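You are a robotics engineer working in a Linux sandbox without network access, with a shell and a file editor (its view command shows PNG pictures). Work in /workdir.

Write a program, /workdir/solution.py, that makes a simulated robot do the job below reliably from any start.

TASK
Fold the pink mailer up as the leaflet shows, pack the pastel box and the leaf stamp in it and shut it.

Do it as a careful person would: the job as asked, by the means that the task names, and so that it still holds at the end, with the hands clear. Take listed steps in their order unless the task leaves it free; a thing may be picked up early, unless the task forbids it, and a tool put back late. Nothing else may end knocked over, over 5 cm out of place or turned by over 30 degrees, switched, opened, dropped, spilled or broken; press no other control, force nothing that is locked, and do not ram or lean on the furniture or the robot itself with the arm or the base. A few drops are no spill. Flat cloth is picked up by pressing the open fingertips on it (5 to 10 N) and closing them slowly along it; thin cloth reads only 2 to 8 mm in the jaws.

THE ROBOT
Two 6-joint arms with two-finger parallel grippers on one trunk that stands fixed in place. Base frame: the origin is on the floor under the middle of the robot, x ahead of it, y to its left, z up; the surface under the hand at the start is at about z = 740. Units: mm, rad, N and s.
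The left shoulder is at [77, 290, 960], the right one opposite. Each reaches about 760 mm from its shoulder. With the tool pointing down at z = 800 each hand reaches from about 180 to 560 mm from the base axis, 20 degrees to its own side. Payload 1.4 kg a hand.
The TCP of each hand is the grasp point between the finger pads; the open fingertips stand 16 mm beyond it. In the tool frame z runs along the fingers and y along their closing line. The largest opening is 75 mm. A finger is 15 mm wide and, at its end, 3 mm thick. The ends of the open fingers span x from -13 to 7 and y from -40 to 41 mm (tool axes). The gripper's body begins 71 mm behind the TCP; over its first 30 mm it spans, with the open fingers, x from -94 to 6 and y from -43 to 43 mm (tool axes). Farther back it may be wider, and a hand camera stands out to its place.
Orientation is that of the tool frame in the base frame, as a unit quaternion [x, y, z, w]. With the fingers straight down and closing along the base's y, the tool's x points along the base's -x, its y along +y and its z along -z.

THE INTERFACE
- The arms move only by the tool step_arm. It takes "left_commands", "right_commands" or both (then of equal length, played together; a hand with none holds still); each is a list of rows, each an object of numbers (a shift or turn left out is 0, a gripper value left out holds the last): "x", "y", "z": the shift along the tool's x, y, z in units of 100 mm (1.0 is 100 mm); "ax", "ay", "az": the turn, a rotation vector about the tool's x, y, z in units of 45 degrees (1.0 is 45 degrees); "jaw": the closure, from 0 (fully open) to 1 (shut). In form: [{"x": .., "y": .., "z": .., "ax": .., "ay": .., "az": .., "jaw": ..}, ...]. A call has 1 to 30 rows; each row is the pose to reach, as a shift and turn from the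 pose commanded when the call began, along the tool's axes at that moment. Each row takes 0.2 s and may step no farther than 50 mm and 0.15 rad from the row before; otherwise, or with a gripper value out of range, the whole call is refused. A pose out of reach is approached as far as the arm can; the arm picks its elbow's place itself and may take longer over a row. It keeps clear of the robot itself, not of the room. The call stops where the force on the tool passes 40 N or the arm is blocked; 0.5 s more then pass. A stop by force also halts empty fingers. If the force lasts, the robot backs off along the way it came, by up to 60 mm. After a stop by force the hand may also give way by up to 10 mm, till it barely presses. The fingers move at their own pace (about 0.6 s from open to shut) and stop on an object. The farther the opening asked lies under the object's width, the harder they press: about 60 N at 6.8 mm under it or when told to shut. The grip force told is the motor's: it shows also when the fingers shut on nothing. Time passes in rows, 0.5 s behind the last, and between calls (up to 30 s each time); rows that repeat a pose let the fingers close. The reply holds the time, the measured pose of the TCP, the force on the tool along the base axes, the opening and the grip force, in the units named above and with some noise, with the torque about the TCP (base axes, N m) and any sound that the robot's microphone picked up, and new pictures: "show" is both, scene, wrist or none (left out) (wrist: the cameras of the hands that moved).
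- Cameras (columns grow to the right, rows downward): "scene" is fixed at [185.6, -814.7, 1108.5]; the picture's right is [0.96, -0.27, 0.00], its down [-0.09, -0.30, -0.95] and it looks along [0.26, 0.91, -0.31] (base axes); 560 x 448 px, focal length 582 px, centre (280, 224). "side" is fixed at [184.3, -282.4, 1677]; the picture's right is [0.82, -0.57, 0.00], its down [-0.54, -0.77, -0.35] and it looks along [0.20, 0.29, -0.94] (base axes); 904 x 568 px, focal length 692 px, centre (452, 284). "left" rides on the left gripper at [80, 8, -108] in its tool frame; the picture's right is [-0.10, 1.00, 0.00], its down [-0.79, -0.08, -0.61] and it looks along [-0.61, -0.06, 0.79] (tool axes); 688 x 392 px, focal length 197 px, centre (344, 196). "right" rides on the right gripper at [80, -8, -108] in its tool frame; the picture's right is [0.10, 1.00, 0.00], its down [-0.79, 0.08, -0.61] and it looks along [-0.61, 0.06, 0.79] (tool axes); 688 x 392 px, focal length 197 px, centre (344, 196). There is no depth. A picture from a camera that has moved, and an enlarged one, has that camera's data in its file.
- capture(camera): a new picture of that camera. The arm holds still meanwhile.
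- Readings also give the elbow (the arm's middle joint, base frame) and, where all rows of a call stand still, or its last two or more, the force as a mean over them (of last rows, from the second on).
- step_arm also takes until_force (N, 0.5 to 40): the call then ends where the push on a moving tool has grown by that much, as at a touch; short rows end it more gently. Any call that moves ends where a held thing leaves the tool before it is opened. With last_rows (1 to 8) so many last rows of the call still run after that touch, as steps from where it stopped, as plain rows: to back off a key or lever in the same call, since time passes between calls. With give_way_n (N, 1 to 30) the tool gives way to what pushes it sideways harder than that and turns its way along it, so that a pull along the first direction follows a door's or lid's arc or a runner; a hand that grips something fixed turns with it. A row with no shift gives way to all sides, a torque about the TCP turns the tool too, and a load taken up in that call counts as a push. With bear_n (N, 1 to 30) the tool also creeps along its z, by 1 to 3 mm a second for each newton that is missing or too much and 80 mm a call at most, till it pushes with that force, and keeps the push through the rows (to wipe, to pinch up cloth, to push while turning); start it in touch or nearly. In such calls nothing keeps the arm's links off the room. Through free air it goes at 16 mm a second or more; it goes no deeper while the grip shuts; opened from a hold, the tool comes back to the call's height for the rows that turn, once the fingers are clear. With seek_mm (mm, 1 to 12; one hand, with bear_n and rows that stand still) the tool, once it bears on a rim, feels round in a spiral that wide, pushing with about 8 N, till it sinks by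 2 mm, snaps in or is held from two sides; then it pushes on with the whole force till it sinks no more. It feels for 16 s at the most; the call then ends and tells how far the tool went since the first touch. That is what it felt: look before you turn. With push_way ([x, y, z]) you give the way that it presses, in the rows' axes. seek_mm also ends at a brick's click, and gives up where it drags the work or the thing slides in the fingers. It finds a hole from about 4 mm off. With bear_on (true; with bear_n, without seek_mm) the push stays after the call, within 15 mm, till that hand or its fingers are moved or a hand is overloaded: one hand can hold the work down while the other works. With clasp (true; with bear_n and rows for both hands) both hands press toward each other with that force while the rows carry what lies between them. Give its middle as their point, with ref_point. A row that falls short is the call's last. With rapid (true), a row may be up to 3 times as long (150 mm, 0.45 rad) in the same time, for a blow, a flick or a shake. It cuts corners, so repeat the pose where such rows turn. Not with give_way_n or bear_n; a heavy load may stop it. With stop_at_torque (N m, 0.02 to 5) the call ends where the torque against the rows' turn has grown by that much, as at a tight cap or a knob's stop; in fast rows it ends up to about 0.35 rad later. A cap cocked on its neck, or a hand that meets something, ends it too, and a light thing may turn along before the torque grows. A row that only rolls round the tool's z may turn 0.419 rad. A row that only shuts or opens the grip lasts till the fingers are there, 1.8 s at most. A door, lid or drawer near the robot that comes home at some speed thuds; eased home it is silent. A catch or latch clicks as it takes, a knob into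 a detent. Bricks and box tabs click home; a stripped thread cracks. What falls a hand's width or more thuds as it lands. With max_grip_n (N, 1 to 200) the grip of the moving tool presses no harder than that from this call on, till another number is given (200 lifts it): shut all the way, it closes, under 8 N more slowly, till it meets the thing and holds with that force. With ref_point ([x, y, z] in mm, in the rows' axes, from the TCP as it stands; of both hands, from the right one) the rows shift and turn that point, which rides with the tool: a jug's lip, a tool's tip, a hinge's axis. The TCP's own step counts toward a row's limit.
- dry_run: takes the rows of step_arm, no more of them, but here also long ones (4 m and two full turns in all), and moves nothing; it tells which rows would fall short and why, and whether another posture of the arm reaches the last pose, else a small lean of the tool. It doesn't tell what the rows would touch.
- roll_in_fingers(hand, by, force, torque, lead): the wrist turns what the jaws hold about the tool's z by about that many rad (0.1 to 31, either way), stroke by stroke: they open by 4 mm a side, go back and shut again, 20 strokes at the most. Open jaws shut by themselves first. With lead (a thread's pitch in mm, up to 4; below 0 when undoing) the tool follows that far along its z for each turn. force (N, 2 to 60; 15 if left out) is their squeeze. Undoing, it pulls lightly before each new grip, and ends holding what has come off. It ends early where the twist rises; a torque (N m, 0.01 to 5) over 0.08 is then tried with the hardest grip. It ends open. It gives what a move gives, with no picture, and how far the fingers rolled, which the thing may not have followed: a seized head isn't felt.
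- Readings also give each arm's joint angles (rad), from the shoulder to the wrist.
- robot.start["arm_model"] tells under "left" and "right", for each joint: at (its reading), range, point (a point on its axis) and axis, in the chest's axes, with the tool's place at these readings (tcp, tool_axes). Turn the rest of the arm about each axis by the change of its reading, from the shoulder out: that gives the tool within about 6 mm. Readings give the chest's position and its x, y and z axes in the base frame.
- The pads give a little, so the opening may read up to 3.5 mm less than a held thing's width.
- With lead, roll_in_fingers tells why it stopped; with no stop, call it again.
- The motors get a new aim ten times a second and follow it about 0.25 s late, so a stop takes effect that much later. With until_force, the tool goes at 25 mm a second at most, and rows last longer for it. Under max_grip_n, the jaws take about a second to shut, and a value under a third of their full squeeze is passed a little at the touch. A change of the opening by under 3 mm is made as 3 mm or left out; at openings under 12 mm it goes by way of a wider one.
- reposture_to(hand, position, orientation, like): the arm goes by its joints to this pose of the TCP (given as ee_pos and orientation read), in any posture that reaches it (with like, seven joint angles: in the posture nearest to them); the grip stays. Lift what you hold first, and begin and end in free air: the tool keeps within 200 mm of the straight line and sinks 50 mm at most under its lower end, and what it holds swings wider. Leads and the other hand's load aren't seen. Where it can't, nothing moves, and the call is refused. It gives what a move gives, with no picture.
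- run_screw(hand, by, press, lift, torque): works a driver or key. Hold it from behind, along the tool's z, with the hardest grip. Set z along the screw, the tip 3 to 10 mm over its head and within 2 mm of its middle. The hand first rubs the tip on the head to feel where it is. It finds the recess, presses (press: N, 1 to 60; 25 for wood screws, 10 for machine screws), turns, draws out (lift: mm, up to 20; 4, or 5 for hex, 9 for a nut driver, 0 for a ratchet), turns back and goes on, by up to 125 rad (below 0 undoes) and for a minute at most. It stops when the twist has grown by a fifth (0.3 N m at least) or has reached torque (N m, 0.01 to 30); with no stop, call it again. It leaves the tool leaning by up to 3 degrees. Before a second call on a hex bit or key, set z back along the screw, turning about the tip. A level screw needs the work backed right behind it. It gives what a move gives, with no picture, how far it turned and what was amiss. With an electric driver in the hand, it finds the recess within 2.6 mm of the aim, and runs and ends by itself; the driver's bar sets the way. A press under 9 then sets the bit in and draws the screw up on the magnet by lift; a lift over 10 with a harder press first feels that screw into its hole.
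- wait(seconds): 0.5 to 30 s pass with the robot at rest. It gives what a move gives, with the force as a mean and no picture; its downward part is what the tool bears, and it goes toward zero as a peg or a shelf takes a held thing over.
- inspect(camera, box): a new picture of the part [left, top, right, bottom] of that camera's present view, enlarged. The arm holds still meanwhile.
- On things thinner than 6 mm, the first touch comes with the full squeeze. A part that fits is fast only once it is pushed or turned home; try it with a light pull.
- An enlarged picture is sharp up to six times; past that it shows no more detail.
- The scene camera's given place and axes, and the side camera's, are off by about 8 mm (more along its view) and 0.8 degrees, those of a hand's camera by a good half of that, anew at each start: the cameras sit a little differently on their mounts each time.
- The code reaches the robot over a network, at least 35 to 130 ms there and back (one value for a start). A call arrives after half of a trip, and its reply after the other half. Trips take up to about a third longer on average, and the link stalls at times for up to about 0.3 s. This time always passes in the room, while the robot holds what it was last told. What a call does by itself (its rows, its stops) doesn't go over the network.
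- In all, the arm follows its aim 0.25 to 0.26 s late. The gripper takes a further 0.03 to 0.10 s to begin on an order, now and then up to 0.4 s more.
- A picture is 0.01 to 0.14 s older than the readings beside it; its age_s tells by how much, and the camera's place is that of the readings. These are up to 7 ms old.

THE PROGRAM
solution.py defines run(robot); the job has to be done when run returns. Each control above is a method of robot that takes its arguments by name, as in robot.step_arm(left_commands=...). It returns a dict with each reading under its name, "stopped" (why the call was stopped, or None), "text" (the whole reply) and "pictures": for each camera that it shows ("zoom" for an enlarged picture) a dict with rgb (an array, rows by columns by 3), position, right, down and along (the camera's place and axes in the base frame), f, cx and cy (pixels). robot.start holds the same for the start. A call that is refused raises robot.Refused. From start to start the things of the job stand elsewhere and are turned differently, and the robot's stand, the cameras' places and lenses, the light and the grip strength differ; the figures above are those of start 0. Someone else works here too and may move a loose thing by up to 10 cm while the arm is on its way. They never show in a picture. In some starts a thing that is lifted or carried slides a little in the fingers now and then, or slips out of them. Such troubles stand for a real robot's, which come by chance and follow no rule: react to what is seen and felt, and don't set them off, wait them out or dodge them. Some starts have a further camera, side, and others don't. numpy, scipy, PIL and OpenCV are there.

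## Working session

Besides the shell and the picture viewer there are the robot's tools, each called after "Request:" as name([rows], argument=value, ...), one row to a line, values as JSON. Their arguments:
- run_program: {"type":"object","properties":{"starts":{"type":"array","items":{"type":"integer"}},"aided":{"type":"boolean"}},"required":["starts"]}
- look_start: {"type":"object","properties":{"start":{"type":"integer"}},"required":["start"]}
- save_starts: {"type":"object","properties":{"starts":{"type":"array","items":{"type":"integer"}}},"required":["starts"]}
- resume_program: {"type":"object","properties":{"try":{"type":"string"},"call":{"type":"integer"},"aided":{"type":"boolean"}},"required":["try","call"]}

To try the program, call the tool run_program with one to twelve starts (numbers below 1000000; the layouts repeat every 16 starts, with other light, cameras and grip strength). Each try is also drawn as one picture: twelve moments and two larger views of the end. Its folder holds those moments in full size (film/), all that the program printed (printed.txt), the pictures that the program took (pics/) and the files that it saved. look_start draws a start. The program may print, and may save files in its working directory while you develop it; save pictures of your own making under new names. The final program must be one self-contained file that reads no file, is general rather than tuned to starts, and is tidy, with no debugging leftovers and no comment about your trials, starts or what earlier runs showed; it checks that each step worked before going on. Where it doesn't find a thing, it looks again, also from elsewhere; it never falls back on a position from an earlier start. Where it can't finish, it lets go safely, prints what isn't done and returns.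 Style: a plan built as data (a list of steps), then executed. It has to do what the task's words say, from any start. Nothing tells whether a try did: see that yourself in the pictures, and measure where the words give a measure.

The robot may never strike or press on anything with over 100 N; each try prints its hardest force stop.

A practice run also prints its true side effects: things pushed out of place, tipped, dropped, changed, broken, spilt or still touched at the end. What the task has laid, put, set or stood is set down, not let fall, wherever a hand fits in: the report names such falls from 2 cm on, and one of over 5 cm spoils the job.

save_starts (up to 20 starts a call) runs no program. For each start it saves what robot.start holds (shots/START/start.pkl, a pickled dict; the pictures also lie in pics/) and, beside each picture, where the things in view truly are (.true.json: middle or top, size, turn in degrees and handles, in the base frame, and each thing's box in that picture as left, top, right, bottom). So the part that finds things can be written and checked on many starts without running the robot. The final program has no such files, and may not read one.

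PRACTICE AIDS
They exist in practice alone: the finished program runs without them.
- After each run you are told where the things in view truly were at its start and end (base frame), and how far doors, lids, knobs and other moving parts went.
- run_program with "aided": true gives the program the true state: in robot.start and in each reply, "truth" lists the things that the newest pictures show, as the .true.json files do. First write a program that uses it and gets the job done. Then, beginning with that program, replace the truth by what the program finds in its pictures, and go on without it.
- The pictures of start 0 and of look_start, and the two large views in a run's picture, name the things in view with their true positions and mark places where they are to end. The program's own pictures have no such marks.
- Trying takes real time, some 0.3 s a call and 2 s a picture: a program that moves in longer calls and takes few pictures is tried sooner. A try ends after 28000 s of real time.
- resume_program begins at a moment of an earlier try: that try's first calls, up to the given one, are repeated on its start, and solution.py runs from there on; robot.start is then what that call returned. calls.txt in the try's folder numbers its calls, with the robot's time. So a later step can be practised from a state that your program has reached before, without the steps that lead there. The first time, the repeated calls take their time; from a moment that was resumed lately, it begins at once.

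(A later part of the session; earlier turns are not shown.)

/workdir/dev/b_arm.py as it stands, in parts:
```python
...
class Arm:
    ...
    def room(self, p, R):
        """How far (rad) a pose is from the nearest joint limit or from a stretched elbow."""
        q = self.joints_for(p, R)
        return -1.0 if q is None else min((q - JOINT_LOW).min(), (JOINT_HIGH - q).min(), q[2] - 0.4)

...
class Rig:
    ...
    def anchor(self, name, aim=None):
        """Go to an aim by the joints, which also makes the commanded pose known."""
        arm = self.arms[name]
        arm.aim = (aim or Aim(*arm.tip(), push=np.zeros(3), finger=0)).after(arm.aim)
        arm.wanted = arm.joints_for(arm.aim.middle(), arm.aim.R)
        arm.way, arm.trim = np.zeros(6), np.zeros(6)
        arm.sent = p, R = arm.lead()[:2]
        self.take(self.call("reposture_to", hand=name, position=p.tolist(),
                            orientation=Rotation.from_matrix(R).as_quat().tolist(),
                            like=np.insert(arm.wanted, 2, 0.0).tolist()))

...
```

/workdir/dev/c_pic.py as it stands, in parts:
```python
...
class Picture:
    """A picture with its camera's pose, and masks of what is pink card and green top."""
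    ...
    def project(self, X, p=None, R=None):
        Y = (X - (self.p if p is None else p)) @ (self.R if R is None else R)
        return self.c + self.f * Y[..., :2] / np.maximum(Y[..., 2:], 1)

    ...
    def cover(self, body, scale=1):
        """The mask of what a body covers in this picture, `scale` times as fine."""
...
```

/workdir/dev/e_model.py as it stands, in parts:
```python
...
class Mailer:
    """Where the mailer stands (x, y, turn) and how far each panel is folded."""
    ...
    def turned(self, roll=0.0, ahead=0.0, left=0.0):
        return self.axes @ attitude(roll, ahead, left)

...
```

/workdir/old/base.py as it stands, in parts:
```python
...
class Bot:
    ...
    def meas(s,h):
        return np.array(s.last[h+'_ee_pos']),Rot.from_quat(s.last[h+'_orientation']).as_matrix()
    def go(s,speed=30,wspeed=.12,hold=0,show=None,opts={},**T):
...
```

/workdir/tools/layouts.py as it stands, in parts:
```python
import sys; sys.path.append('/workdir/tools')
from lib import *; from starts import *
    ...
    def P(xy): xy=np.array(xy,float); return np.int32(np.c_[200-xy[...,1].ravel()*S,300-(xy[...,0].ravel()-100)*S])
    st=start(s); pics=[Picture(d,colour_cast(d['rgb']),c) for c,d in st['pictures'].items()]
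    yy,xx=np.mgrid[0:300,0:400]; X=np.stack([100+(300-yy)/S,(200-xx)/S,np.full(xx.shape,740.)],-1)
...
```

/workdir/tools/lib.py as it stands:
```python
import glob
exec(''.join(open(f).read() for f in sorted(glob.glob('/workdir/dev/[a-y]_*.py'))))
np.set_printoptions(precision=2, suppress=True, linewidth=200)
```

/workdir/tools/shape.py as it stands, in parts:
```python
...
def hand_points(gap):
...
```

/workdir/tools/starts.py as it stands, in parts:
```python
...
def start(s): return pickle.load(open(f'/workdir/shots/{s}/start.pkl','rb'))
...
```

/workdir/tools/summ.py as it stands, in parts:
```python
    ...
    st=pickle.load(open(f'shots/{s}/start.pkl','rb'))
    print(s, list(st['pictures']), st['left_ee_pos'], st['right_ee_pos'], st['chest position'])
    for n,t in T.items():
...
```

View /workdir/v/a.png

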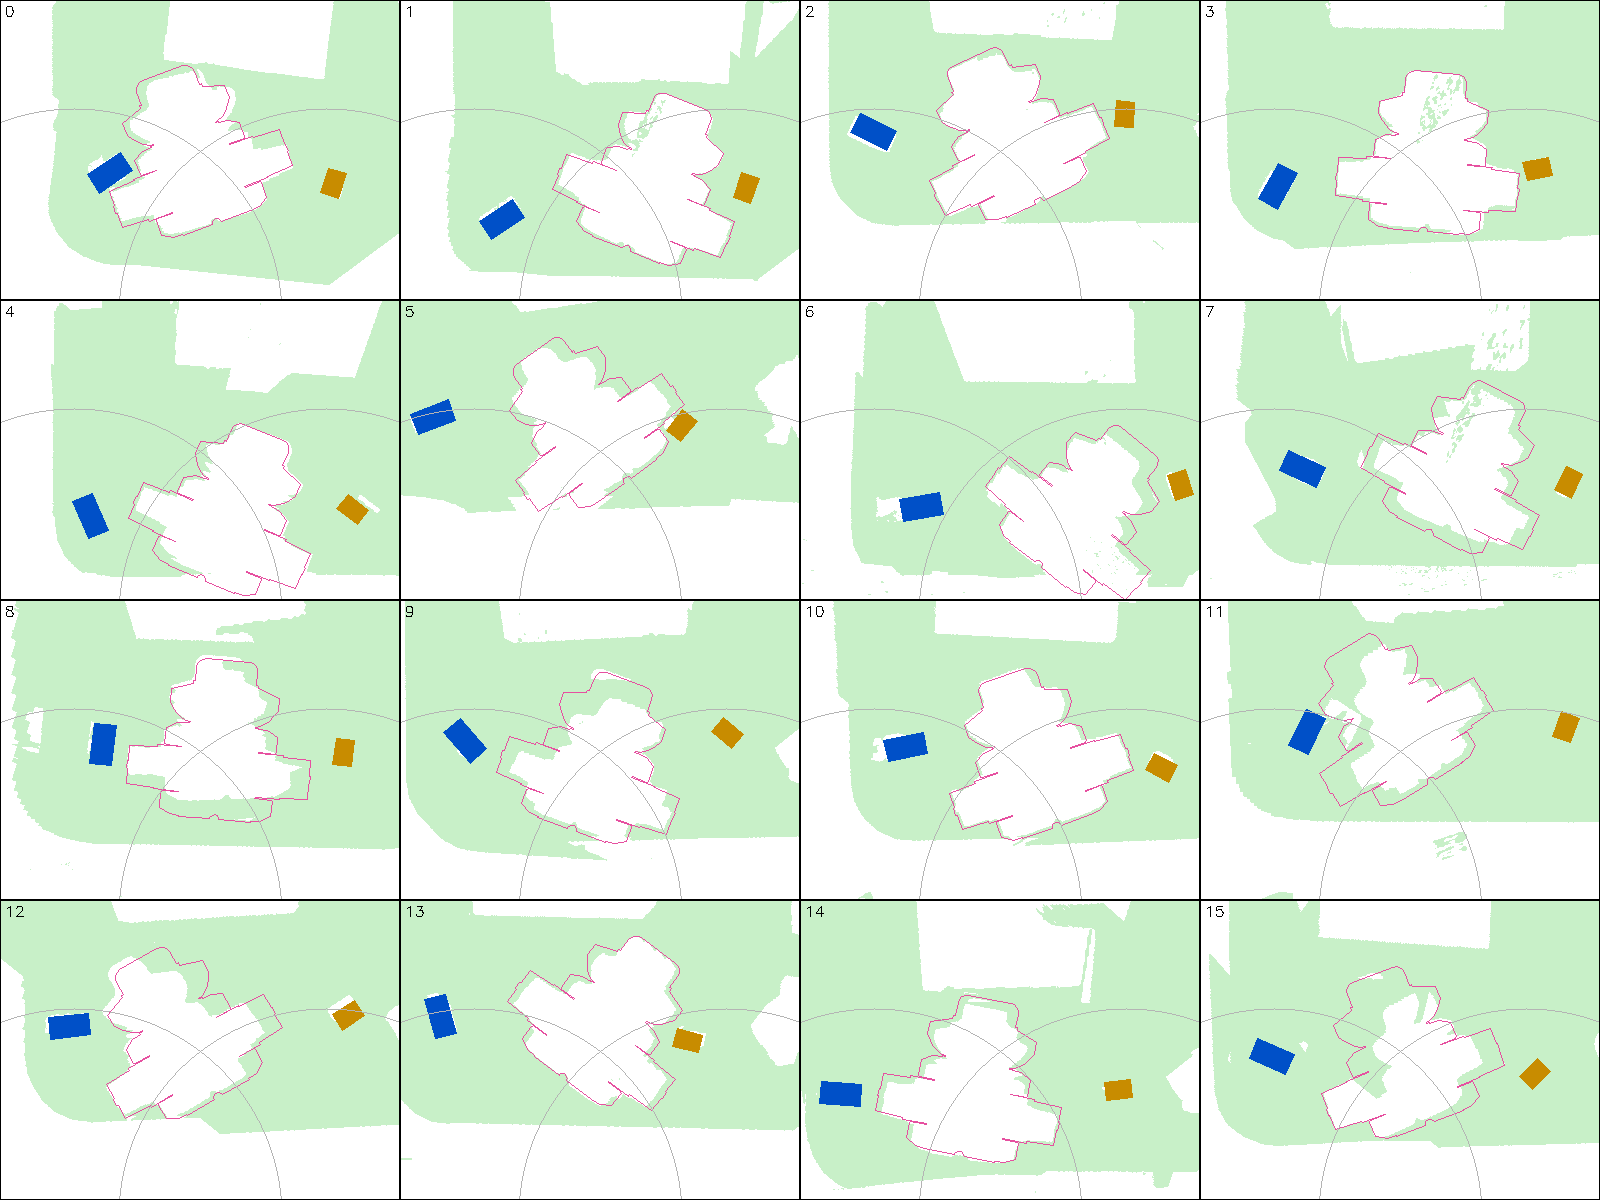

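```bash
cd /workdir && for d in runs/*; do if [ -f $d/log.txt ] && grep -q "lean" $d/log.txt; then echo $d $(grep -c lean $d/log.txt) $(wc -l < $d/log.txt); fi; done; ls runs/063_start3 | head -30
```

```text
runs/028_start3 2 26
runs/029_start3 6 25
runs/030_start3 1 14
runs/034_start3 2 35
runs/042_start3 1 17
runs/044_start3 3 25
runs/055_start3 4 30
runs/057_start3 1 58
calls.txt
film
film.png
log.txt
pics
printed.txt
s248_left wing.jpg
s258_right wing.jpg
s266_tuck.jpg
s272_pre.jpg
s278_L47.jpg
s281_T122.jpg
s283_L72.jpg
s288_end.jpg
solution.py
st_pre_272.pkl
```

```bash
cd /workdir && cut -c1-150 runs/055_start3/log.txt | sed -E 's/\[ +/[/g; s/  +/ /g' | head -50; echo; cut -c1-170 runs/060_start3/log.txt | sed -E 's/\[ +/[/g; s/  +/ /g' | head -30;  echo; cut -c1-170 runs/061_start3/log.txt | sed -E 's/\[ +/[/g; s/  +/ /g' | head -40
```

```text
[126] shut M389,-26,742 -1 t0 F=89.7 lfe=-1.0 rfe=-1.0 | L [-50.6 49.3 7.7] miss [1. -0.7 0.6] f [-0.2 0.1 -0.4] w 2.2 
[127] pin M389,-26,742 -1 t0 F=89.6 lfe=-1.0 rfe=-1.0 | R [76.1 -53.8 4.3] miss [2.1 -3.8 -1.7] f [-0.3 0.5 -15. ] w 0.0 
[128] lift M408,-25,781 -2 t49 B=48.8 F=51.6 lfe=-1.0 rbe=0.8 ro=2.7 rw=0.6 | L [-10.8 50.3 85.4] miss [-15.6 0.3 -8.2] f [1.5 1.4 2. ] w 2.2 
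[129] lift M442,-25,793 -2 t89 B=89.1 F=19.0 lfe=-1.0 ro=1.5 rw=0.6 | L [59.2 49. 108.9] miss [-24.4 -1. 9.1] f [3.6 -0.4 -1.4] w 2.2 
[130] lift M442,-25,793 -2 t89 B=89.1 F=19.0 lfe=-1.0 ro=1.5 rw=0.6 | L [59.2 49. 108.9] R [77.7 -52.7 4.8]
[132] ease M416,-24,786 -2 t59 B=58.5 F=39.8 lfe=-0.9 rbe=0.5 ro=0.9 rw=0.6 | L [4.9 51.2 94.9] miss [-3.1 1.2 -0.3] f [0.4 -0.4 -1.1] w 2.2 
[133] off M418,-24,787 -1 t57 B=55.8 F=41.7 lfe=-0.9 rbe=0.5 ro=1.0 | R [110.1 -219.7 121. ] miss [0.1 0.3 1. ] f [0.2 -0.2 0.3] w 0.0 
[134] lower M390,-27,741 -1 t0 B=43.5 F=89.4 lfe=-0.9 rbe=0.5 rw=0.6 | L [-49.2 49.9 6.5] miss [2.4 -0.1 -0.5] f [-0.3 0.1 -7.1] w 2.2 
[135] lean M392,-27,747 -2 t6 B=43.5 F=122.9 lfe=-0.9 lo=1.5 rbe=0.5 rw=0.6 | L [-42.8 49.1 16. ] miss [4.9 -0.9 10.5] f [0.9 -0.9 -7.1] w 2.6 
[136] back M391,-26,742 -1 t0 B=43.4 F=69.0 lfe=-1.0 lo=0.8 rbe=0.5 rw=0.6 | L [-52.1 51. 6.9] miss [1.4 1. 0.2] f [-0.7 0.2 -7.7] w 2.2 
[137] up M391,-26,741 -1 t0 B=43.4 F=64.0 lfe=-1.0 lo=0.8 rbe=0.5 ro=0.6 rw=0.6 | L [-84.5 75.8 100.9] miss [0.5 0.8 0.9] f [0.6 -1.3 -1.6] w 36.2 
[139] holdS M391,-26,742 -1 t0 B=43.3 F=64.0 lfe=-1.0 lt=1.3 rbe=0.5 rw=0.6 | L [-10.5 144.5 1.5] miss [-5.5 3.5 -4.5] f [0.1 0.2 -19.7] w 68.8
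[140] rod M391,-26,742 -1 t0 B=44.9 F=63.9 lfe=-1.0 lt=1.5 rw=0.6 | R [177.8 -46.3 91.2] miss [-0.1 -1.3 -3.3] f [-0.8 -0.2 0. ] w 0.0 
[141] a58 M391,-26,746 -1 t3 B=57.5 F=63.9 L=1.1 lfe=-1.0 lo=2.4 lt=1.5 rw=0.6 | R [146. -43.9 120.8] miss [-3.2 1.1 -2.5] f [-0.5 -0.4 0.4] w 0.0 
[142] a70 M391,-26,745 -1 t2 B=69.6 F=63.9 L=2.9 lfe=-0.9 lo=1.9 lt=1.6 rw=0.6 | R [111. -44.8 138.1] miss [-6.3 0.2 -4.5] f [0. 0. 0.7] w 0.0 
[143] a85 M391,-27,742 -1 t0 B=84.2 F=63.8 L=4.1 lfe=-0.9 lt=1.6 rw=0.6 | R [69.4 -44.6 148. ] miss [-3.8 0.4 -2.2] f [-0.6 -0.2 0.4] w 0.0 
[144] a100 M391,-27,742 -1 t0 B=99.3 L=5.0 lfe=-0.9 lt=1.6 rw=0.6 | R [37.2 -44.2 116.4] miss [-1.9 0.8 0.3] f [-1.4 0. -1. ] w 0.0 
[145] a112 M391,-27,742 -1 t0 B=116.0 L=3.4 lfe=-0.9 lt=1.6 rw=0.6 | R [26.2 -43.9 70.1] miss [-6.2 1.1 0.9] f [-1.7 -0.2 -1.4] w 0.0 
[146] a122 M391,-27,742 -1 t0 B=131.6 L=1.6 lfe=-0.9 lt=1.6 rw=0.6 | R [17.5 -44.1 47.3] miss [-15.2 0.9 3.3] f [-1. 1. -4.4] w 0.0 
[147] a132 M391,-27,741 -1 t0 B=137.0 F=63.8 L=1.6 lbe=-2.7 lfe=-0.9 lt=1.6 rbe=-1.9 rw=0.6 | R [14.9 -44.4 43.6] miss [-10.7 0.6 4.8] f [-1.2 
[148] over M391,-27,741 -1 t0 B=144.6 F=63.8 L=1.6 lbe=-15.0 lfe=-0.9 lt=1.6 rbe=-14.9 rw=0.6 | R [5.4 -46.3 34.1] miss [-12.8 -1.3 3.7] f [-4.
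[149] over M391,-27,741 -1 t0 B=144.8 F=63.8 L=1.6 lbe=-15.6 lfe=-0.9 lt=1.6 rbe=-15.5 rw=0.6 | L [-10.3 144.4 1.2] R [5.4 -46.3 34.1]
[151] ret M391,-27,742 -1 t0 F=63.8 lbe=-22.4 lfe=-0.9 lt=1.6 rbe=-22.4 rw=0.6 | R [77.4 -175. 43. ] miss [1.6 -0. 1.7] f [0.2 0.1 -0.2] w 0
[152] F M391,-27,742 -1 t0 B=90.8 F=63.8 lbe=-22.3 lfe=-0.9 lt=1.6 rbe=-22.3 | R [-90.3 -50.3 23.6] miss [-0.1 -0.3 -0.4] f [0.2 0.2 -0.1] w 0.0 
[153] F130 M391,-27,742 -1 t0 B=88.2 F=126.8 L=1.5 lbe=-22.3 lfe=-0.9 lt=1.6 rbe=-22.3 rw=0.6 | R [-25.1 -47.9 40.8] miss [1.6 2.1 2.7] f [2.8 -0.1 
[154] TEXT the right forearm leant on something, up to 15 N
[154] over M392,-27,742 -1 t0 B=85.2 F=140.8 L=1.5 lbe=-22.3 lfe=-7.5 lt=1.6 rbe=-22.3 rfe=-7.2 rw=0.6 | R [-10.7 -44.7 35.7] miss [7.5 5.3 5.3] f [
[155] TEXT the right forearm leant on something, up to 14 N
[156] TEXT the right forearm leant on something, up to 12 N
[156] ret M393,-27,742 -1 t0 F=85.8 lbe=-22.3 lfe=-6.7 lt=1.6 rfe=-6.7 rw=0.6 | R [-59.9 -150.8 110.7] miss [0.1 -0.8 0.7] f [0.1 0.3 -0.7] w 0.

[230] foot M393,-25,-8 t0 B=88 F=89 L=-2 lfe=89 li=88.1 lo=90 lt=91.2 rbe=90 rfe=90 ri=56.7 ro=90 rt=98.7 | L -19,-49,0 m -13,2,-6 f 1,0,-19 
[231] ease | R -33,-76,73 m -1,0,0 f 0,0,0 
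[232] gap M394,-27,-8 t0 L=-1 ri=109.1 rt=71.0 | L -17,-43,1 m -10,9,-6 f 3,-4,-25 w39.4 
[233] TEXT heard: click
[233] press ri=85.5 rt=94.9 | R -41,-80,56 m -9,-4,-10 f 0,0,-25 
[234] relax | L -18,-42,0 m -11,8,-6 f 2,-3,-23 w31.4 
[235] foff lbe=89 ri=85.1 rt=95.2 | L -15,40,99 m -1,0,-1 f 0,0,0 
[236] noff | R -32,-95,92 m 0,1,1 f 0,-1,1 
[238] over | R -17,-83,72 m -2,-1,-1 f 0,1,-1 
[239] press14 ri=86.1 rt=94.2 | R -20,-85,63 m -5,-3,-4 f 1,1,-13 
[240] press22 | R -25,-88,57 m -10,-6,-9 f 1,0,-21 
[241] TEXT right hand out of reach, approached as far as the arm can: row 1 (row 1: the arm would meet the robot's body; short by 19.0 mm and 0.07 rad)
TROUBLE press30 a pose is out of reach

[230] foot M393,-25,-8 t0 B=88 F=89 L=-2 T=-1 lfe=89 li=88.1 lo=90 lt=91.2 ri=56.7 ro=90 rt=98.7 | L -19,-49,0 m -13,2,-6 f 1,0,-19 
[231] ease | R -33,-76,73 m -1,0,0 f 0,0,0 
[232] gap M394,-27,-8 t0 L=-1 ri=109.1 rt=71.0 | L -17,-43,1 m -10,9,-6 f 3,-4,-25 w39.4 
[233] TEXT heard: click
[233] press ri=85.5 rt=94.9 | R -41,-80,56 m -9,-4,-10 f 0,0,-25 
[234] relax | L -18,-42,0 m -11,8,-6 f 2,-3,-23 w31.4 
[235] foff ri=85.1 rt=95.2 | L -15,40,99 m -1,0,-1 f 0,0,0 
[236] noff | R -32,-95,92 m 0,1,1 f 0,-1,1 
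[239] sealed M394,-28,-8 t0 L=-1 T=-1 lfe=89 li=88.2 lo=90 lt=91.1 rbe=89 ri=85.3 ro=90 rt=95.0
[240] sealed2 M394,-28,-8 t0 lbe=89 lfe=89 li=88.2 lo=90 lt=91.1 rbe=89 rfe=89 ri=85.3 ro=90 rt=95.0
```

```bash
cd /workdir && cut -c1-190 runs/029_start3/log.txt | sed -E 's/\[ +/[/g; s/  +/ /g' | head -30; echo; cut -c1-170 runs/057_start3/log.txt | sed -E 's/\[ +/[/g; s/  +/ /g' | head -60; echo; cut -c1-170 runs/063_start3/log.txt | sed -E 's/\[ +/[/g; s/  +/ /g' | head -60
```

```text
[70] down M373,-64,742 -5 t0 F=10.0 | L [-111.4 384.6 261.8] R [-84.2 -41.1 0.9] [2.2 -0.1 13. ] 74.6 
[71] shut M372,-64,742 -5 t0 F=10.0 | L [-111.4 385. 261.9] R [-83.9 -41.7 -0.1] [-3.7 -0.2 10.6] 60.8 
[71] [-53.5 -41.6 0.9]
[72] lean M372,-64,741 -5 t0 F=33.9 | L [-111. 385. 262.4] R [-81.7 -41.5 12.6] [-3.5 -0.8 16. ] 57.0 
[72] [-55.2 -41.5 2.1]
[73] lean M372,-64,741 -5 t0 F=55.9 | L [-111. 385. 262.4] R [-73.1 -41. 21.9] [-7.3 -1.2 15.2] 56.6 
[73] [-52.5 -41. 2.5]
[74] open M375,-64,742 -4 t0 F=23.7 | L [-111.1 385.5 262.7] R [-78.8 -40.3 6.4] [4.2 4.2 -2. ] 74.9 
[75] down M375,-64,742 -4 t0 F=23.7 | L [-111.1 385.5 262.7] R [-83.6 -38.7 1. ] [5.1 2.4 8.1] 74.6 
[76] shut M373,-64,742 -5 t0 F=23.7 | L [-111.4 385.4 262.9] R [-81.3 -39. 0.2] [-1.8 -2.3 10. ] 54.7 
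[76] [-54. -38.8 1.3]
[77] lean M373,-64,741 -5 t0 F=48.5 | L [-111.4 385.4 262.9] R [-77.7 -38.5 11.4] [-4.2 -1.1 16.7] 52.5 
[77] [-53.2 -38.3 1.9]
[78] lean M373,-64,741 -5 t0 F=71.5 | L [-111.4 385.4 262.9] R [-69.3 -38.6 20.2] [-5.2 -0.6 16.1] 50.9 
[78] [-50.7 -38.4 2.8]
[79] open M374,-65,742 -4 t0 F=33.9 | L [-111.4 385.4 262.9] R [-79.7 -39.2 6.8] [4. 3.2 -1.6] 74.9 
[80] down M374,-65,742 -4 t0 F=33.9 | L [-111. 385.5 263.4] R [-83.6 -39.3 0.7] [5. 1.6 8.4] 74.6 
[81] shut M370,-64,741 -4 t0 F=36.3 | L [-111. 385.5 263.4] R [-79.6 -39.8 -0.2] [-3.3 -1.1 9.6] 46.7 
[81] [-56.3 -39.7 0.8]
[82] lean M367,-63,741 -4 t0 F=101.7 | L [-111. 385.5 263.5] R [-60.9 -38.1 2.8] [-2.6 -0.5 11.4] 7.0 
[82] [-57.6 -38.1 1.7]
[83] lean M371,-62,741 -4 t0 F=122.4 | L [-111. 385.5 263.5] R [-51.5 -37.6 1.7] [-9.1 -0.8 15.5] 2.6 
[83] [-50.4 -37.6 1. ]
[84] open M372,-63,742 -4 t0 F=63.5 | L [-111.1 385.5 263.9] R [-78.7 -39.5 7.1] [3.8 2.6 -1.8] 74.9 
[85] wait M372,-63,742 -4 t0 F=63.5

[159] right back ear M393,-27,-1 t0 B=84 lbe=-22 lfe=-7 lt=2 rbe=-22 | R 86,-109,15 m 3,-1,3 f 0,0,-1 
[160] fold rbe=53 rfe=-7 | R 26,-112,17 m 1,0,0 f -1,1,0 
[161] fold B=79 F=86 rbe=154 | R 34,-54,18 m 3,0,2 f 0,0,0 
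[162] ret rbe=86 | R 18,-170,77 m 0,1,0 f 0,-1,1 
[163] right front ear | R -75,-116,12 m 0,0,-1 f 0,0,0 
[164] fold F=88 rfe=49 | R -30,-111,15 m -4,1,-1 f 2,1,0 
[165] fold F=80 rfe=154 | R -34,-54,16 m -3,-1,-1 f -1,1,0 
[166] ret rfe=86 | R -18,-171,77 m 0,0,0 f 0,-1,1 
[169] holdS rt=1 | R -8,-145,2 m -3,-4,-4 f 0,0,-20 w67.8 
[170] left back ear | L 85,108,9 m 1,-1,1 f 1,0,0 
[171] fold lbe=55 | L 28,111,19 m 1,-1,0 f -1,-1,0 
[172] fold L=1 lbe=157 | L 35,53,21 m 2,0,2 f 1,-1,-1 
[173] ret lbe=88 | L 20,170,81 m 1,-1,0 f 0,1,0 
[174] left front ear | L -77,116,9 m -1,-1,-1 f 0,0,1 
[175] fold F=86 lfe=46 | L -33,113,16 m -6,0,-3 f 1,-1,0 
[176] fold F=79 lfe=158 | L -37,53,18 m -5,0,-1 f 0,0,0 
[177] ret lfe=88 | L -19,170,81 m 1,-1,1 f 0,0,0 
[181] holdF | R -3,-35,4 m -3,-2,-3 f 0,0,-15 w23.7 
[184] down | L -32,228,1 m -7,2,-1 f 1,0,-4 w60.2 
[185] edge | L -31,215,1 m -7,-1,-1 f 1,-4,-4 w60.5 
[186] a5 li=3 lo=4 lt=3 | L -31,214,14 m -7,-1,1 f 1,-4,-1 w60.5 
[187] a15 li=7 lo=10 lt=8 | L -30,209,36 m -6,-3,0 f 1,-4,0 w60.5 
[188] a28 li=12 lo=18 lt=13 | L -31,196,61 m -7,-4,-1 f 1,-3,1 w60.2 
[189] a42 lo=33 | L -28,176,86 m -4,-6,-1 f 0,-2,0 w60.2 
[191] off li=1 lo=14 lt=1 | L -25,227,42 m -1,-3,1 f 0,0,1 w60.2 
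[192] hook | L -18,203,8 m -2,-1,0 f -1,1,0 
[193] raise lbe=99 lfe=99 li=14 lo=92 lt=71 | L -16,61,69 m 0,1,-1 f 0,0,-4 
[195] take T=1 li=27 lt=77 | R -13,33,57 m 1,0,1 f 0,0,-2 
[196] cap lbe=100 lfe=101 | L -17,83,67 m -3,1,1 f 1,-1,-6 
[197] w160 lbe=97 lfe=97 li=86 lt=72 | R -8,58,19 m 0,-3,-1 f 0,4,-2 
[198] foot lbe=95 lfe=95 li=92 lt=70 | R -15,49,1 m -7,-5,-5 f 1,1,-21 w8.6 
[199] ease lbe=89 lfe=89 lo=89 | L -33,74,72 m -1,-2,-2 f 0,1,0 
[200] gap F=80 li=111 lo=90 | R -12,49,2 m -4,-6,-4 f 2,3,-23 w32.0 
[201] press B=81 li=113 lt=67 | L -38,79,57 m -6,3,-9 f 1,0,-24 
[202] relax li=109 lt=70 | R -7,49,8 m 1,3,2 f 0,-1,1 w33.6 
[203] foff B=82 F=82 li=102 lt=78 | R -16,-41,99 m -2,-1,-1 f 0,0,1 
[204] shift li=103 lt=76 | L -22,82,73 m -2,0,0 f 0,0,1 
[205] TEXT heard: click
[205] press14 lbe=91 lfe=91 li=98 lt=81 | L -22,84,65 m -2,2,-2 f 0,0,-13 
[206] press22 F=83 lbe=90 li=91 lt=88 | L -27,86,58 m -7,4,-9 f 0,0,-20 
[207] press30 li=89 lt=90 | L -28,87,56 m -8,5,-11 f 0,1,-28 
[208] noff F=88 lfe=89 li=88 lt=92 | L -20,101,93 m 0,-1,2 f 0,1,0 
[212] TEXT the left forearm leant on something, up to 6 N
[212] holdF M388,-22,-4 t0 B=87 L=-8 | L 4,32,5 m 4,-1,-2 f -1,1,-14 w25.0 
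[215] down | R -29,-227,0 m -4,-1,-1 f 0,0,-3 w60.2 
[216] edge | R -28,-213,1 m -4,3,-1 f 0,3,-3 w60.5 
[217] a5 ri=3 ro=5 rt=3 | R -28,-212,15 m -3,3,1 f 1,4,-1 w60.5 
[218] a15 ri=7 ro=10 rt=8 | R -28,-207,36 m -3,4,1 f 0,3,0 w60.5 
[219] a28 ri=10 ro=20 rt=11 | R -27,-195,61 m -3,5,-1 f 0,3,1 w60.5 
[220] a42 ri=11 ro=34 rt=12 | R -27,-176,86 m -3,7,-1 f 0,2,0 w60.5 
[222] off ri=1 ro=14 rt=1 | R -24,-229,42 m 0,2,1 f 0,0,0 w60.2 
[223] hook | R -17,-203,9 m -1,1,1 f 0,0,0 
[224] raise rbe=89 rfe=89 ri=12 ro=88 rt=77 | R -16,-61,69 m 0,-1,-1 f 0,0,-3 
[226] take B=88 L=-2 ri=10 ro=90 rt=99 | L -16,-32,51 m -2,1,-5 f 0,1,0 
[227] cap | R -17,-84,65 m -3,-2,-1 f 1,2,-8 
[228] w160 M392,-24,-7 t0 L=-3 ri=60 | L -12,-62,20 m -4,0,0 f 1,-2,-1 
[229] TEXT stops so far: 1 / stopped in row 11 (left hand): the arm was blocked (hand on something outside); the commanded pose is now the measured one
TROUBLE foot stopped in row 11 (left hand): the arm was blocked (hand on something outside); the commanded pose is now the measured one

[242] holdW M394,-28,-8 t0 B=89 F=89 L=-1 lfe=89 lt=91.1 rbe=89 rfe=89 ri=85.3 ro=90 rt=95.0 | R -52,-43,42 m -1,1,0 f 0,-1,1 w26.2 
[243] grip M396,-28,-8 t0 rt=94.0 | R -52,-45,40 m 0,-1,-2 f 0,-1,-5 w2.6 
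[244] left wing lbe=89 li=88.3 lo=90 | L 78,109,102 m -1,-1,1 f 0,0,0 
[245] fold M395,-26,-7 t2 F=91 lw=51 | L 19,104,100 m 1,-1,1 f -2,-1,0 
[246] fold M396,-27,-8 t0 F=90 lw=128 | L 20,57,106 m 0,-2,3 f 1,-1,0 
[247] fold B=88 L=-5 T=-1 lw=172 | L 47,40,108 m 4,-1,5 f 2,0,0 
[248] left wing M396,-28,-8 t0 B=88 F=90 L=-5 T=-1 li=88.3 lo=90 lt=91.0 lw=172 rbe=89 ri=85.4 ro=90 rt=93.9
[249] ret B=89 L=-2 lw=97 | L 17,162,134 m 2,-1,1 f -1,1,0 
[250] let | R -49,-190,122 m 1,0,2 f 0,0,-1 w25.6 
[252] holdW | L -56,45,38 m -5,1,-4 f 0,1,2 w26.9 
[253] grip | L -55,45,36 m -4,1,-6 f 0,1,-5 w2.6 
[254] right wing | R 77,-109,101 m -2,0,0 f 0,0,0 
[255] fold M393,-28,-9 t1 B=91 F=91 L=5 rw=50 | R 19,-105,99 m 1,0,1 f -1,2,0 
[256] fold L=-1 rw=127 | R 21,-59,107 m 2,0,3 f 1,2,-1 
[257] fold M395,-27,-8 t0 B=88 L=-4 rw=170 | R 46,-42,104 m 3,-1,1 f 1,0,0 
[258] right wing M395,-27,-8 t0 B=88 F=90 L=-4 T=-1 li=88.4 lo=90 lt=90.9 lw=97 ri=85.4 ro=90 rt=93.9 rw=170
[259] ret B=89 L=-2 rw=95 | R 17,-162,134 m 1,1,1 f -1,-1,0 
[260] tuck | R 57,-9,188 m 0,1,2 f 0,0,1 w43.8 
[261] grip | R 57,-9,184 m -1,1,-2 f 0,-1,1 w2.2 
[262] T35 B=86 L=-8 T=16 | R 76,-10,181 m -16,0,5 f 4,2,-3 w2.2 
[263] T70 B=85 L=-32 T=60 | R 111,-10,162 m -4,0,8 f 3,3,-4 w2.2 
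[264] T105 L=-51 T=100 | R 125,-9,135 m 2,1,7 f 2,1,-2 w2.2 
[265] T140 L=-55 T=135 | R 122,-10,121 m 1,0,11 f 1,1,-2 w2.2 
[266] tuck M395,-27,-7 t0 B=85 F=90 L=-55 T=135 li=88.4 lo=90 lt=90.9 lw=96 ri=85.4 ro=90 rt=93.9 rw=95
[268] unw B=90 L=-16 T=74 | R 60,-11,171 m 1,-1,1 f -2,-1,2 w2.2 
[270] let L=-24 | R -40,-160,199 m 0,0,-1 f 0,0,0 w36.2 
[271] let | L -50,189,121 m 0,-1,1 f 0,0,1 w26.6 
[272] pre M395,-27,-8 t0 B=90 F=90 L=-24 T=74 li=88.4 lo=90 lt=90.9 lw=96 ri=85.4 ro=90 rt=93.9 rw=95
[273] holdT lo=90 | L 8,89,62 m -4,3,-5 f 0,0,-16 
[275] over | R 100,34,122 m 0,0,-1 f 0,0,0 w73.3 
[276] L15 L=17 | R 29,35,133 m -2,0,-4 f -1,0,0 w73.3 
[277] L47 L=40 | R 1,33,121 m 9,-1,0 f -3,0,-2 w73.6 
[278] L47 M395,-27,-8 t0 B=91 F=90 L=40 T=74 li=88.5 lo=90 lt=90.8 lw=96 ri=85.5 ro=90 rt=93.9 rw=95
[279] pinch L=48 | R -10,35,117 m -4,0,-1 f -1,0,-2 w47.4 
[280] T122 T=123 | R -1,32,115 m 3,-3,0 f 3,0,-2 w28.8 
[281] T122 M395,-27,-8 t0 B=91 F=90 L=47 T=123 li=88.5 lo=90 lt=90.8 lw=96 ri=85.6 ro=90 rt=93.7 rw=95
[282] L72 L=60 T=126 ri=85.9 rt=93.4 | R -8,31,98 m 14,-3,11 f 1,0,-3 w33.0 
[283] L72 M395,-28,-8 t0 B=91 F=90 L=60 T=126 li=88.5 lo=90 lt=90.8 lw=96 ri=85.9 ro=90 rt=93.4 rw=95
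[284] L90 F=89 L=91 T=88 | R -22,33,61 m 2,-2,-3 f -1,0,-5 w55.4 
[285] off | R -39,-151,131 m 1,-1,0 f 0,0,1 w55.4 
[288] end M395,-29,-8 t0 B=91 F=89 L=91 T=88 li=88.6 lo=90 lt=90.7 lw=96 ri=85.9 ro=90 rt=93.4 rw=95
```

```bash
cd /workdir && cat > /tmp/pv.py <<'EOF'
import sys; sys.path.append('/workdir/tools')
from lib import *; from shape import *; from starts import *
import types
b=Mailer((390,0,0),{'front':88,'back':88,'left front ear':90,'left back ear':90,'right front ear':90,'right back ear':90})
tiles=[]
arm=Arm('left')
for (u,v,z,ro,ah,l) in [(-15,200,130,0,20,-25),(-40,190,130,-30,10,-30),(-60,170,140,-20,0,-20),(-30,190,150,-45,0,-10),(-20,180,140,-90,0,-10),(-70,150,150,-10,-5,-25),(-40,170,170,-10,0,-35),(-20,200,130,-60,-10,-20),(-50,190,140,-30,0,-20)]:
    R=b.turned(ro,ah,l); p=b.at(u,v,z); place,axes=LENS['left']
    cp=p+R@(place-TCP_TO_TIP); cR=R@axes
    P=Picture(dict(rgb=np.zeros((392,688,3),np.uint8),position=cp,right=cR[:,0],down=cR[:,1],along=cR[:,2],f=197,cx=344,cy=196),(0,0),'left')
    im=np.full((392,688,3),(120,160,120),np.uint8); im[P.cover(Mailer(b.pose))>0]=(150,150,190); im[P.cover(b)>0]=(160,120,240)
    H=hand_points(0); H=H[(H[:,2]>-103)]
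    for d0,d1 in ((0,22),(20,45),(40,64),(60,90),(86,103)):
        k=(-H[:,2]>=d0)&(-H[:,2]<=d1); cv2.fillConvexPoly(im,cv2.convexHull(np.int32(P.project(p+H[k]@R.T))),(50,50,50))
    rooms=[arm.room(Mailer((x,0,0)).at(u,v,z),R) for x in (345,420,473)]
    cv2.putText(im,f"{u,v,z,ro,ah,l} {np.round(rooms,2)}",(4,380),0,0.7,(0,0,0),2); tiles.append(cv2.resize(im,(516,294)))
cv2.imwrite('v/a.png',np.vstack([np.hstack(tiles[i:i+3]) for i in range(0,9,3)]))
for s in range(0,16,3):
    st=start(s)
    for n in SIDE:
        d=st['pictures'][n]; R=Rotation.from_quat(st[n+'_orientation']).as_matrix()
        print(s,n,R.T@(np.array(d['position'])-st[n+'_ee_pos']),d['f'],d['rgb'].shape,end=' | ')
    print(st['chest position'],st['pictures']['scene']['position'],st['pictures']['scene']['f'],st['pictures']['scene']['rgb'].shape)
EOF
python3 /tmp/pv.py
```

```text
0 left [  79.63    7.37 -108.12] 197.4 (392, 688, 3) | 0 right [  79.55   -8.23 -108.37] 197.4 (392, 688, 3) | [0.1, -0.0, 960.0] [ 185.6 -814.7 1108.5] 581.7 (448, 560, 3)
3 left [  79.77    8.51 -107.94] 197.4 (392, 688, 3) | 3 right [  79.95   -7.69 -108.3 ] 197.4 (392, 688, 3) | [0.2, 0.1, 959.9] [   1.6  691.2 1236.1] 583.1 (448, 560, 3)
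6 left [  79.68    7.48 -108.28] 197.4 (392, 688, 3) | 6 right [  80.11   -8.42 -108.29] 197.4 (392, 688, 3) | [0.1, 0.1, 960.0] [ -41.3 -852.7 1066.6] 565.4 (448, 560, 3)
9 left [  79.62    6.99 -108.32] 197.4 (392, 688, 3) | 9 right [  79.69   -7.94 -108.34] 197.4 (392, 688, 3) | [-0.0, 0.1, 960.1] [ 195.5 -753.9 1163.9] 543.7 (448, 560, 3)
12 left [  79.51    6.96 -108.38] 197.4 (392, 688, 3) | 12 right [  79.31   -8.04 -108.24] 197.4 (392, 688, 3) | [0.2, -0.0, 959.9] [   72.7 -1272.   1191.9] 615.4 (448, 560, 3)
15 left [  79.87    7.45 -108.19] 197.4 (392, 688, 3) | 15 right [  79.68   -8.23 -107.96] 197.4 (392, 688, 3) | [-0.1, 0.0, 960.1] [  34.1  732.1 1064.4] 615.4 (448, 560, 3)
```

View /workdir/v/a.png

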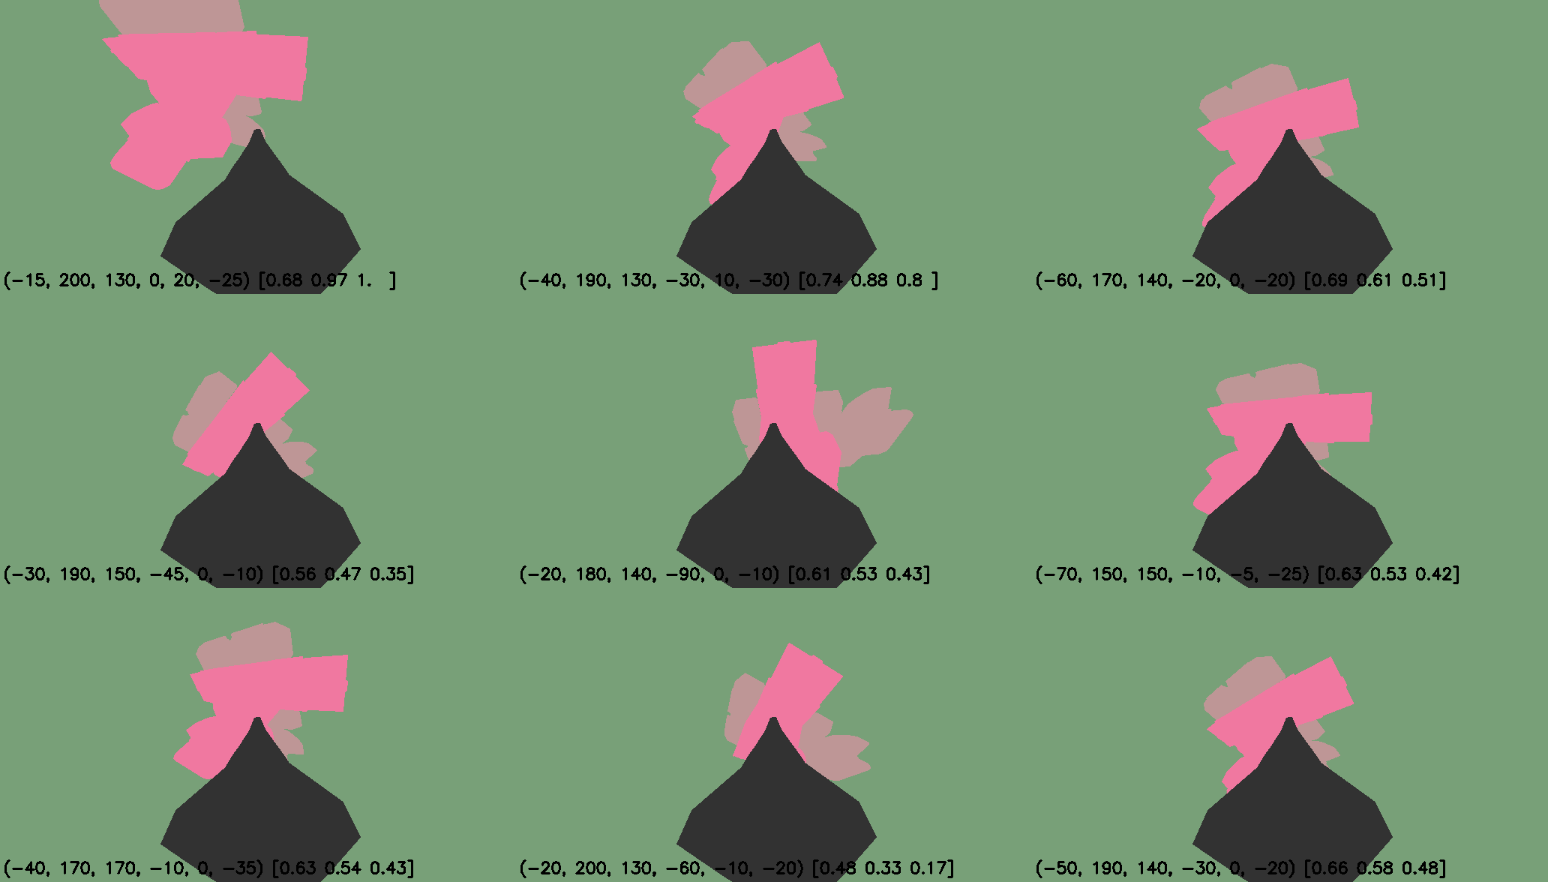

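```bash
cd /workdir && cut -c1-150 runs/028_start3/log.txt | sed -E 's/\[ +/[/g; s/  +/ /g; s/\| L [^R]*//' | head -16; cat ex/16.py; for r in 056 058 059; do echo == $r; cut -c1-150 runs/${r}_start3/log.txt | sed -E 's/\[ +/[/g; s/  +/ /g' | tail -16; done; cat ex/39.py ex/40.py
```

```text
[70] down M373,-64,741 -5 t0 F=10.0 R [-87.2 -42.1 -0.8] [4.1 -0.9 22.5] 74.6 
[71] shut M371,-64,741 -5 t0 F=10.1 R [-83.5 -41.2 -0.5] [-1.8 0.2 19.5] 63.7 
[71] [-51.7 -41.2 0.4]
[72] lean M372,-64,741 -5 t0 F=29.6 R [-80.8 -41.2 9.5] [-3.2 -1. 19.6] 62.4 
[72] [-50.8 -41.1 1. ]
[73] lean M374,-64,741 -5 t0 F=46.0 R [-75.3 -41. 18.2] [-6.6 -1.6 19.8] 56.3 
[73] [-52.4 -40.9 1.8]
[74] open M376,-64,742 -4 t0 F=17.7 R [-80.3 -39.6 6.4] [4.5 3.5 -1.6] 74.9 
[75] down M376,-64,742 -4 t0 F=17.7 R [-86.8 -41. -0.6] [5. 0.9 19. ] 74.2 
[76] TEXT stops so far: 1, the hardest at 40 N / stopped in row 3 (right hand): the force on the tool passed its limit at 40 N (the readings are from 
Traceback (most recent call last):
 File "solution.py", line 743, in run
 try: experiment(job)
 ~~~~~~~~~~^^^^^
 File "solution.py", line 784, in experiment
 step(job,'shut',{h:Aim(gap=66 if k==0 else 58,shut=True)},hold=6,max_grip_n=10); job.note(flocal(job,h,-1))
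def experiment(job):
    g=job.rig; at=job.at; T=job.turned; W=lambda *v: way(job,*v); h='right'; v=-65
    job.pose=job.pose+vec(-2,1,0)
    g.move({'left':[Aim(push=np.zeros(3)),Aim(at(0,75,30),T(-90,0,-30),66),Aim(at(0,75,10))],h:Aim(at(-125,v,50),T(90,15,10),60,finger=1)})
    step(job,'hold',{'left':[Aim(at(0,75,5)),Aim(push=W(0,0,-15))]},speed=6)
    def edge(a,tilt,over,F=3.5):
        c,s=math.cos(a*DEG),math.sin(a*DEG); R=T(90,min(tilt,15),10)
        p=at(-51.6-61*c-1.5*s,v,1.5+61*s-1.5*c)+R[:,2]*over
        p[2]=max(p[2],TABLE+2)
        return Aim(p,R,push=(W(s,0,c)+W(c,0,-s)*max(0,1.2-a/50))*F)
    step(job,'low',{h:Aim(at(-122,v,2))},speed=10)
    step(job,'in',{h:[edge(10,30,10,0)]},speed=4)
    step(job,'a30',{h:[edge(20,30,14,2),edge(30,30,15)]},speed=4)
    step(job,'a60',{h:[edge(45,25,15),edge(60,20,15)]},speed=4); job.note(flocal(job,h,1))
    step(job,'back',{h:[edge(40,25,15,0),edge(15,30,12,0)]},speed=8)
    step(job,'a90',{h:[edge(45,25,15),edge(60,20,15),edge(75,10,18),edge(90,0,20)]},speed=6); job.note(flocal(job,h,1))
    step(job,'back',{h:[edge(60,20,15,0),edge(30,30,15,0)]},speed=8)
    step(job,'a110',{h:[edge(45,25,15),edge(60,20,15),edge(75,10,18),edge(90,0,20),edge(115,0,20)]},speed=6); job.note(flocal(job,h,1))
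    step(job,'back',{h:[edge(90,0,20,0),edge(60,20,15,0),edge(40,30,15,0)]},speed=8)
    r=g.call('wait',seconds=20); job.note('wait',truth_line(r))
    step(job,'a110',{h:[edge(45,25,15),edge(60,20,15),edge(75,10,18),edge(90,0,20),edge(115,0,20)]},speed=6); job.note(flocal(job,h,1))
    r=g.call('wait',seconds=10); job.note('wait',truth_line(r))
    step(job,'back',{h:[edge(90,0,20,0),edge(60,20,15,0),edge(40,30,15,0)]},speed=8)
    save(job,'up')
== 056
 ~~~~~~~~~~^^^^^^^
 File "solution.py", line 969, in roll_strip
 seat(job,h)
 ~~~~^^^^^^^
 File "solution.py", line 976, in seat
 step(job,f'gap',{far:[Aim(foot,gap=x) for x in (15,21,27,33)]},hold=2)
 ~~~~^^^^^^^^^^^^^^^^^^^^^^^^^^^^^^^^^^^^^^^^^^^^^^^^^^^^^^^^^^^^^^^^^^
 File "solution.py", line 826, in step
 r=job.rig.move(moves,speed=speed,**k)
 File "solution.py", line 294, in move
 return self.play({n: r + r[-1:] * hold for n, r in rows.items()}, **options)
 ~~~~~~~~~^^^^^^^^^^^^^^^^^^^^^^^^^^^^^^^^^^^^^^^^^^^^^^^^^^^^^^^^^^^^
 File "solution.py", line 321, in play
 raise Trouble(reply["stopped"] or "a pose is out of reach")
<run_path>.Trouble: stopped in row 8 (right hand): the arm was blocked (hand on something outside); the commanded pose is now the measured one

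== 058
[222] raise rbe=98 rfe=98 ri=11 ro=91 rt=76 | R -18,-62,67 m -2,-2,-3 f 1,2,-5 
[224] take M394,-19,0 t0 lbe=86 lfe=86 li=63 rbe=88 rfe=88 ri=34 ro=84 | L -15,-35,58 m -1,-1,2 f 0,0,-1 
[225] cap B=81 F=81 rt=78 | R -18,-83,66 m -4,-1,0 f 1,0,-6 
[226] w160 rbe=89 rfe=89 ri=86 ro=89 rt=82 | L -10,-59,18 m -2,2,-2 f 0,-3,-2 
[227] foot M398,-22,-2 t0 ri=89 rt=79 | L -14,-48,0 m -6,6,-5 f 1,-2,-22 w8.6 
[228] ease | R -31,-76,74 m 1,0,0 f 0,0,0 
[229] gap ri=113 ro=90 rt=67 | L -11,-47,1 m -3,10,-7 f 1,-3,-22 w26.6 
[230] press | R -34,-78,61 m -2,-2,-5 f 0,1,-25 
[231] relax ri=116 rt=64 | L -8,-50,7 m 1,-2,-1 f -1,2,3 w26.9 
[232] foff M388,-12,3 t5 L=-0 li=60 lo=43 ri=107 rt=71 | L -14,40,100 m 0,0,0 f 0,1,0 
[233] noff M387,-18,4 t0 | R -32,-97,91 m 0,-1,0 f 0,1,0 
[236] over li=69 lo=48 lt=47 | L -17,82,72 m -2,0,-2 f 0,0,1 
[237] press14 lbe=96 lfe=96 li=71 lo=50 rt=70 | L -17,81,65 m -2,-1,-1 f 0,1,-14 
[238] press22 lbe=98 lfe=98 | L -21,84,59 m -6,2,-7 f 0,1,-21 
[239] TEXT left hand out of reach, approached as far as the arm can: row 1 (row 1: the arm would meet the robot's body; short by 21.0 mm and 0.07 rad)
TROUBLE press30 a pose is out of reach
== 059
[199] foot M393,-27,-1 t0 B=80 F=80 L=1 lbe=96 lfe=96 li=79.3 lo=91 lt=70.8 rbe=86 rfe=86 | R -16,46,0 m -10,-5,-6 f 1,1,-21 
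[200] ease lbe=89 lfe=89 li=77.8 lo=88 lt=69.3 | L -31,75,73 m 1,-1,0 f 0,1,0 
[201] TEXT stops so far: 1, the hardest at 40 N / stopped in row 9 (right hand): the force on the tool passed its limit at 40 N (the readings are from
TROUBLE gap stopped in row 9 (right hand): the force on the tool passed its limit at 40 N (the readings are from after the stop); the commanded pose i
def experiment(job):
    g=job.rig; b=look(job)
    side_wall(job,'left')
    hold_floor(job,'left'); look(job); save(job,'lwall')
    side_wall(job,'right'); save(job,'caught')
    click(job,'left'); click(job,'right')
    leave(job,'left'); leave(job,'right')
    snap(job,'both',half=170); save(job,'walls')
def experiment(job):
    g=job.rig; h='left' if g.n<200 else 'right'; b=look(job)
    seat(job,h)
    g.call('wait',seconds=5)
    click(job,h)
```

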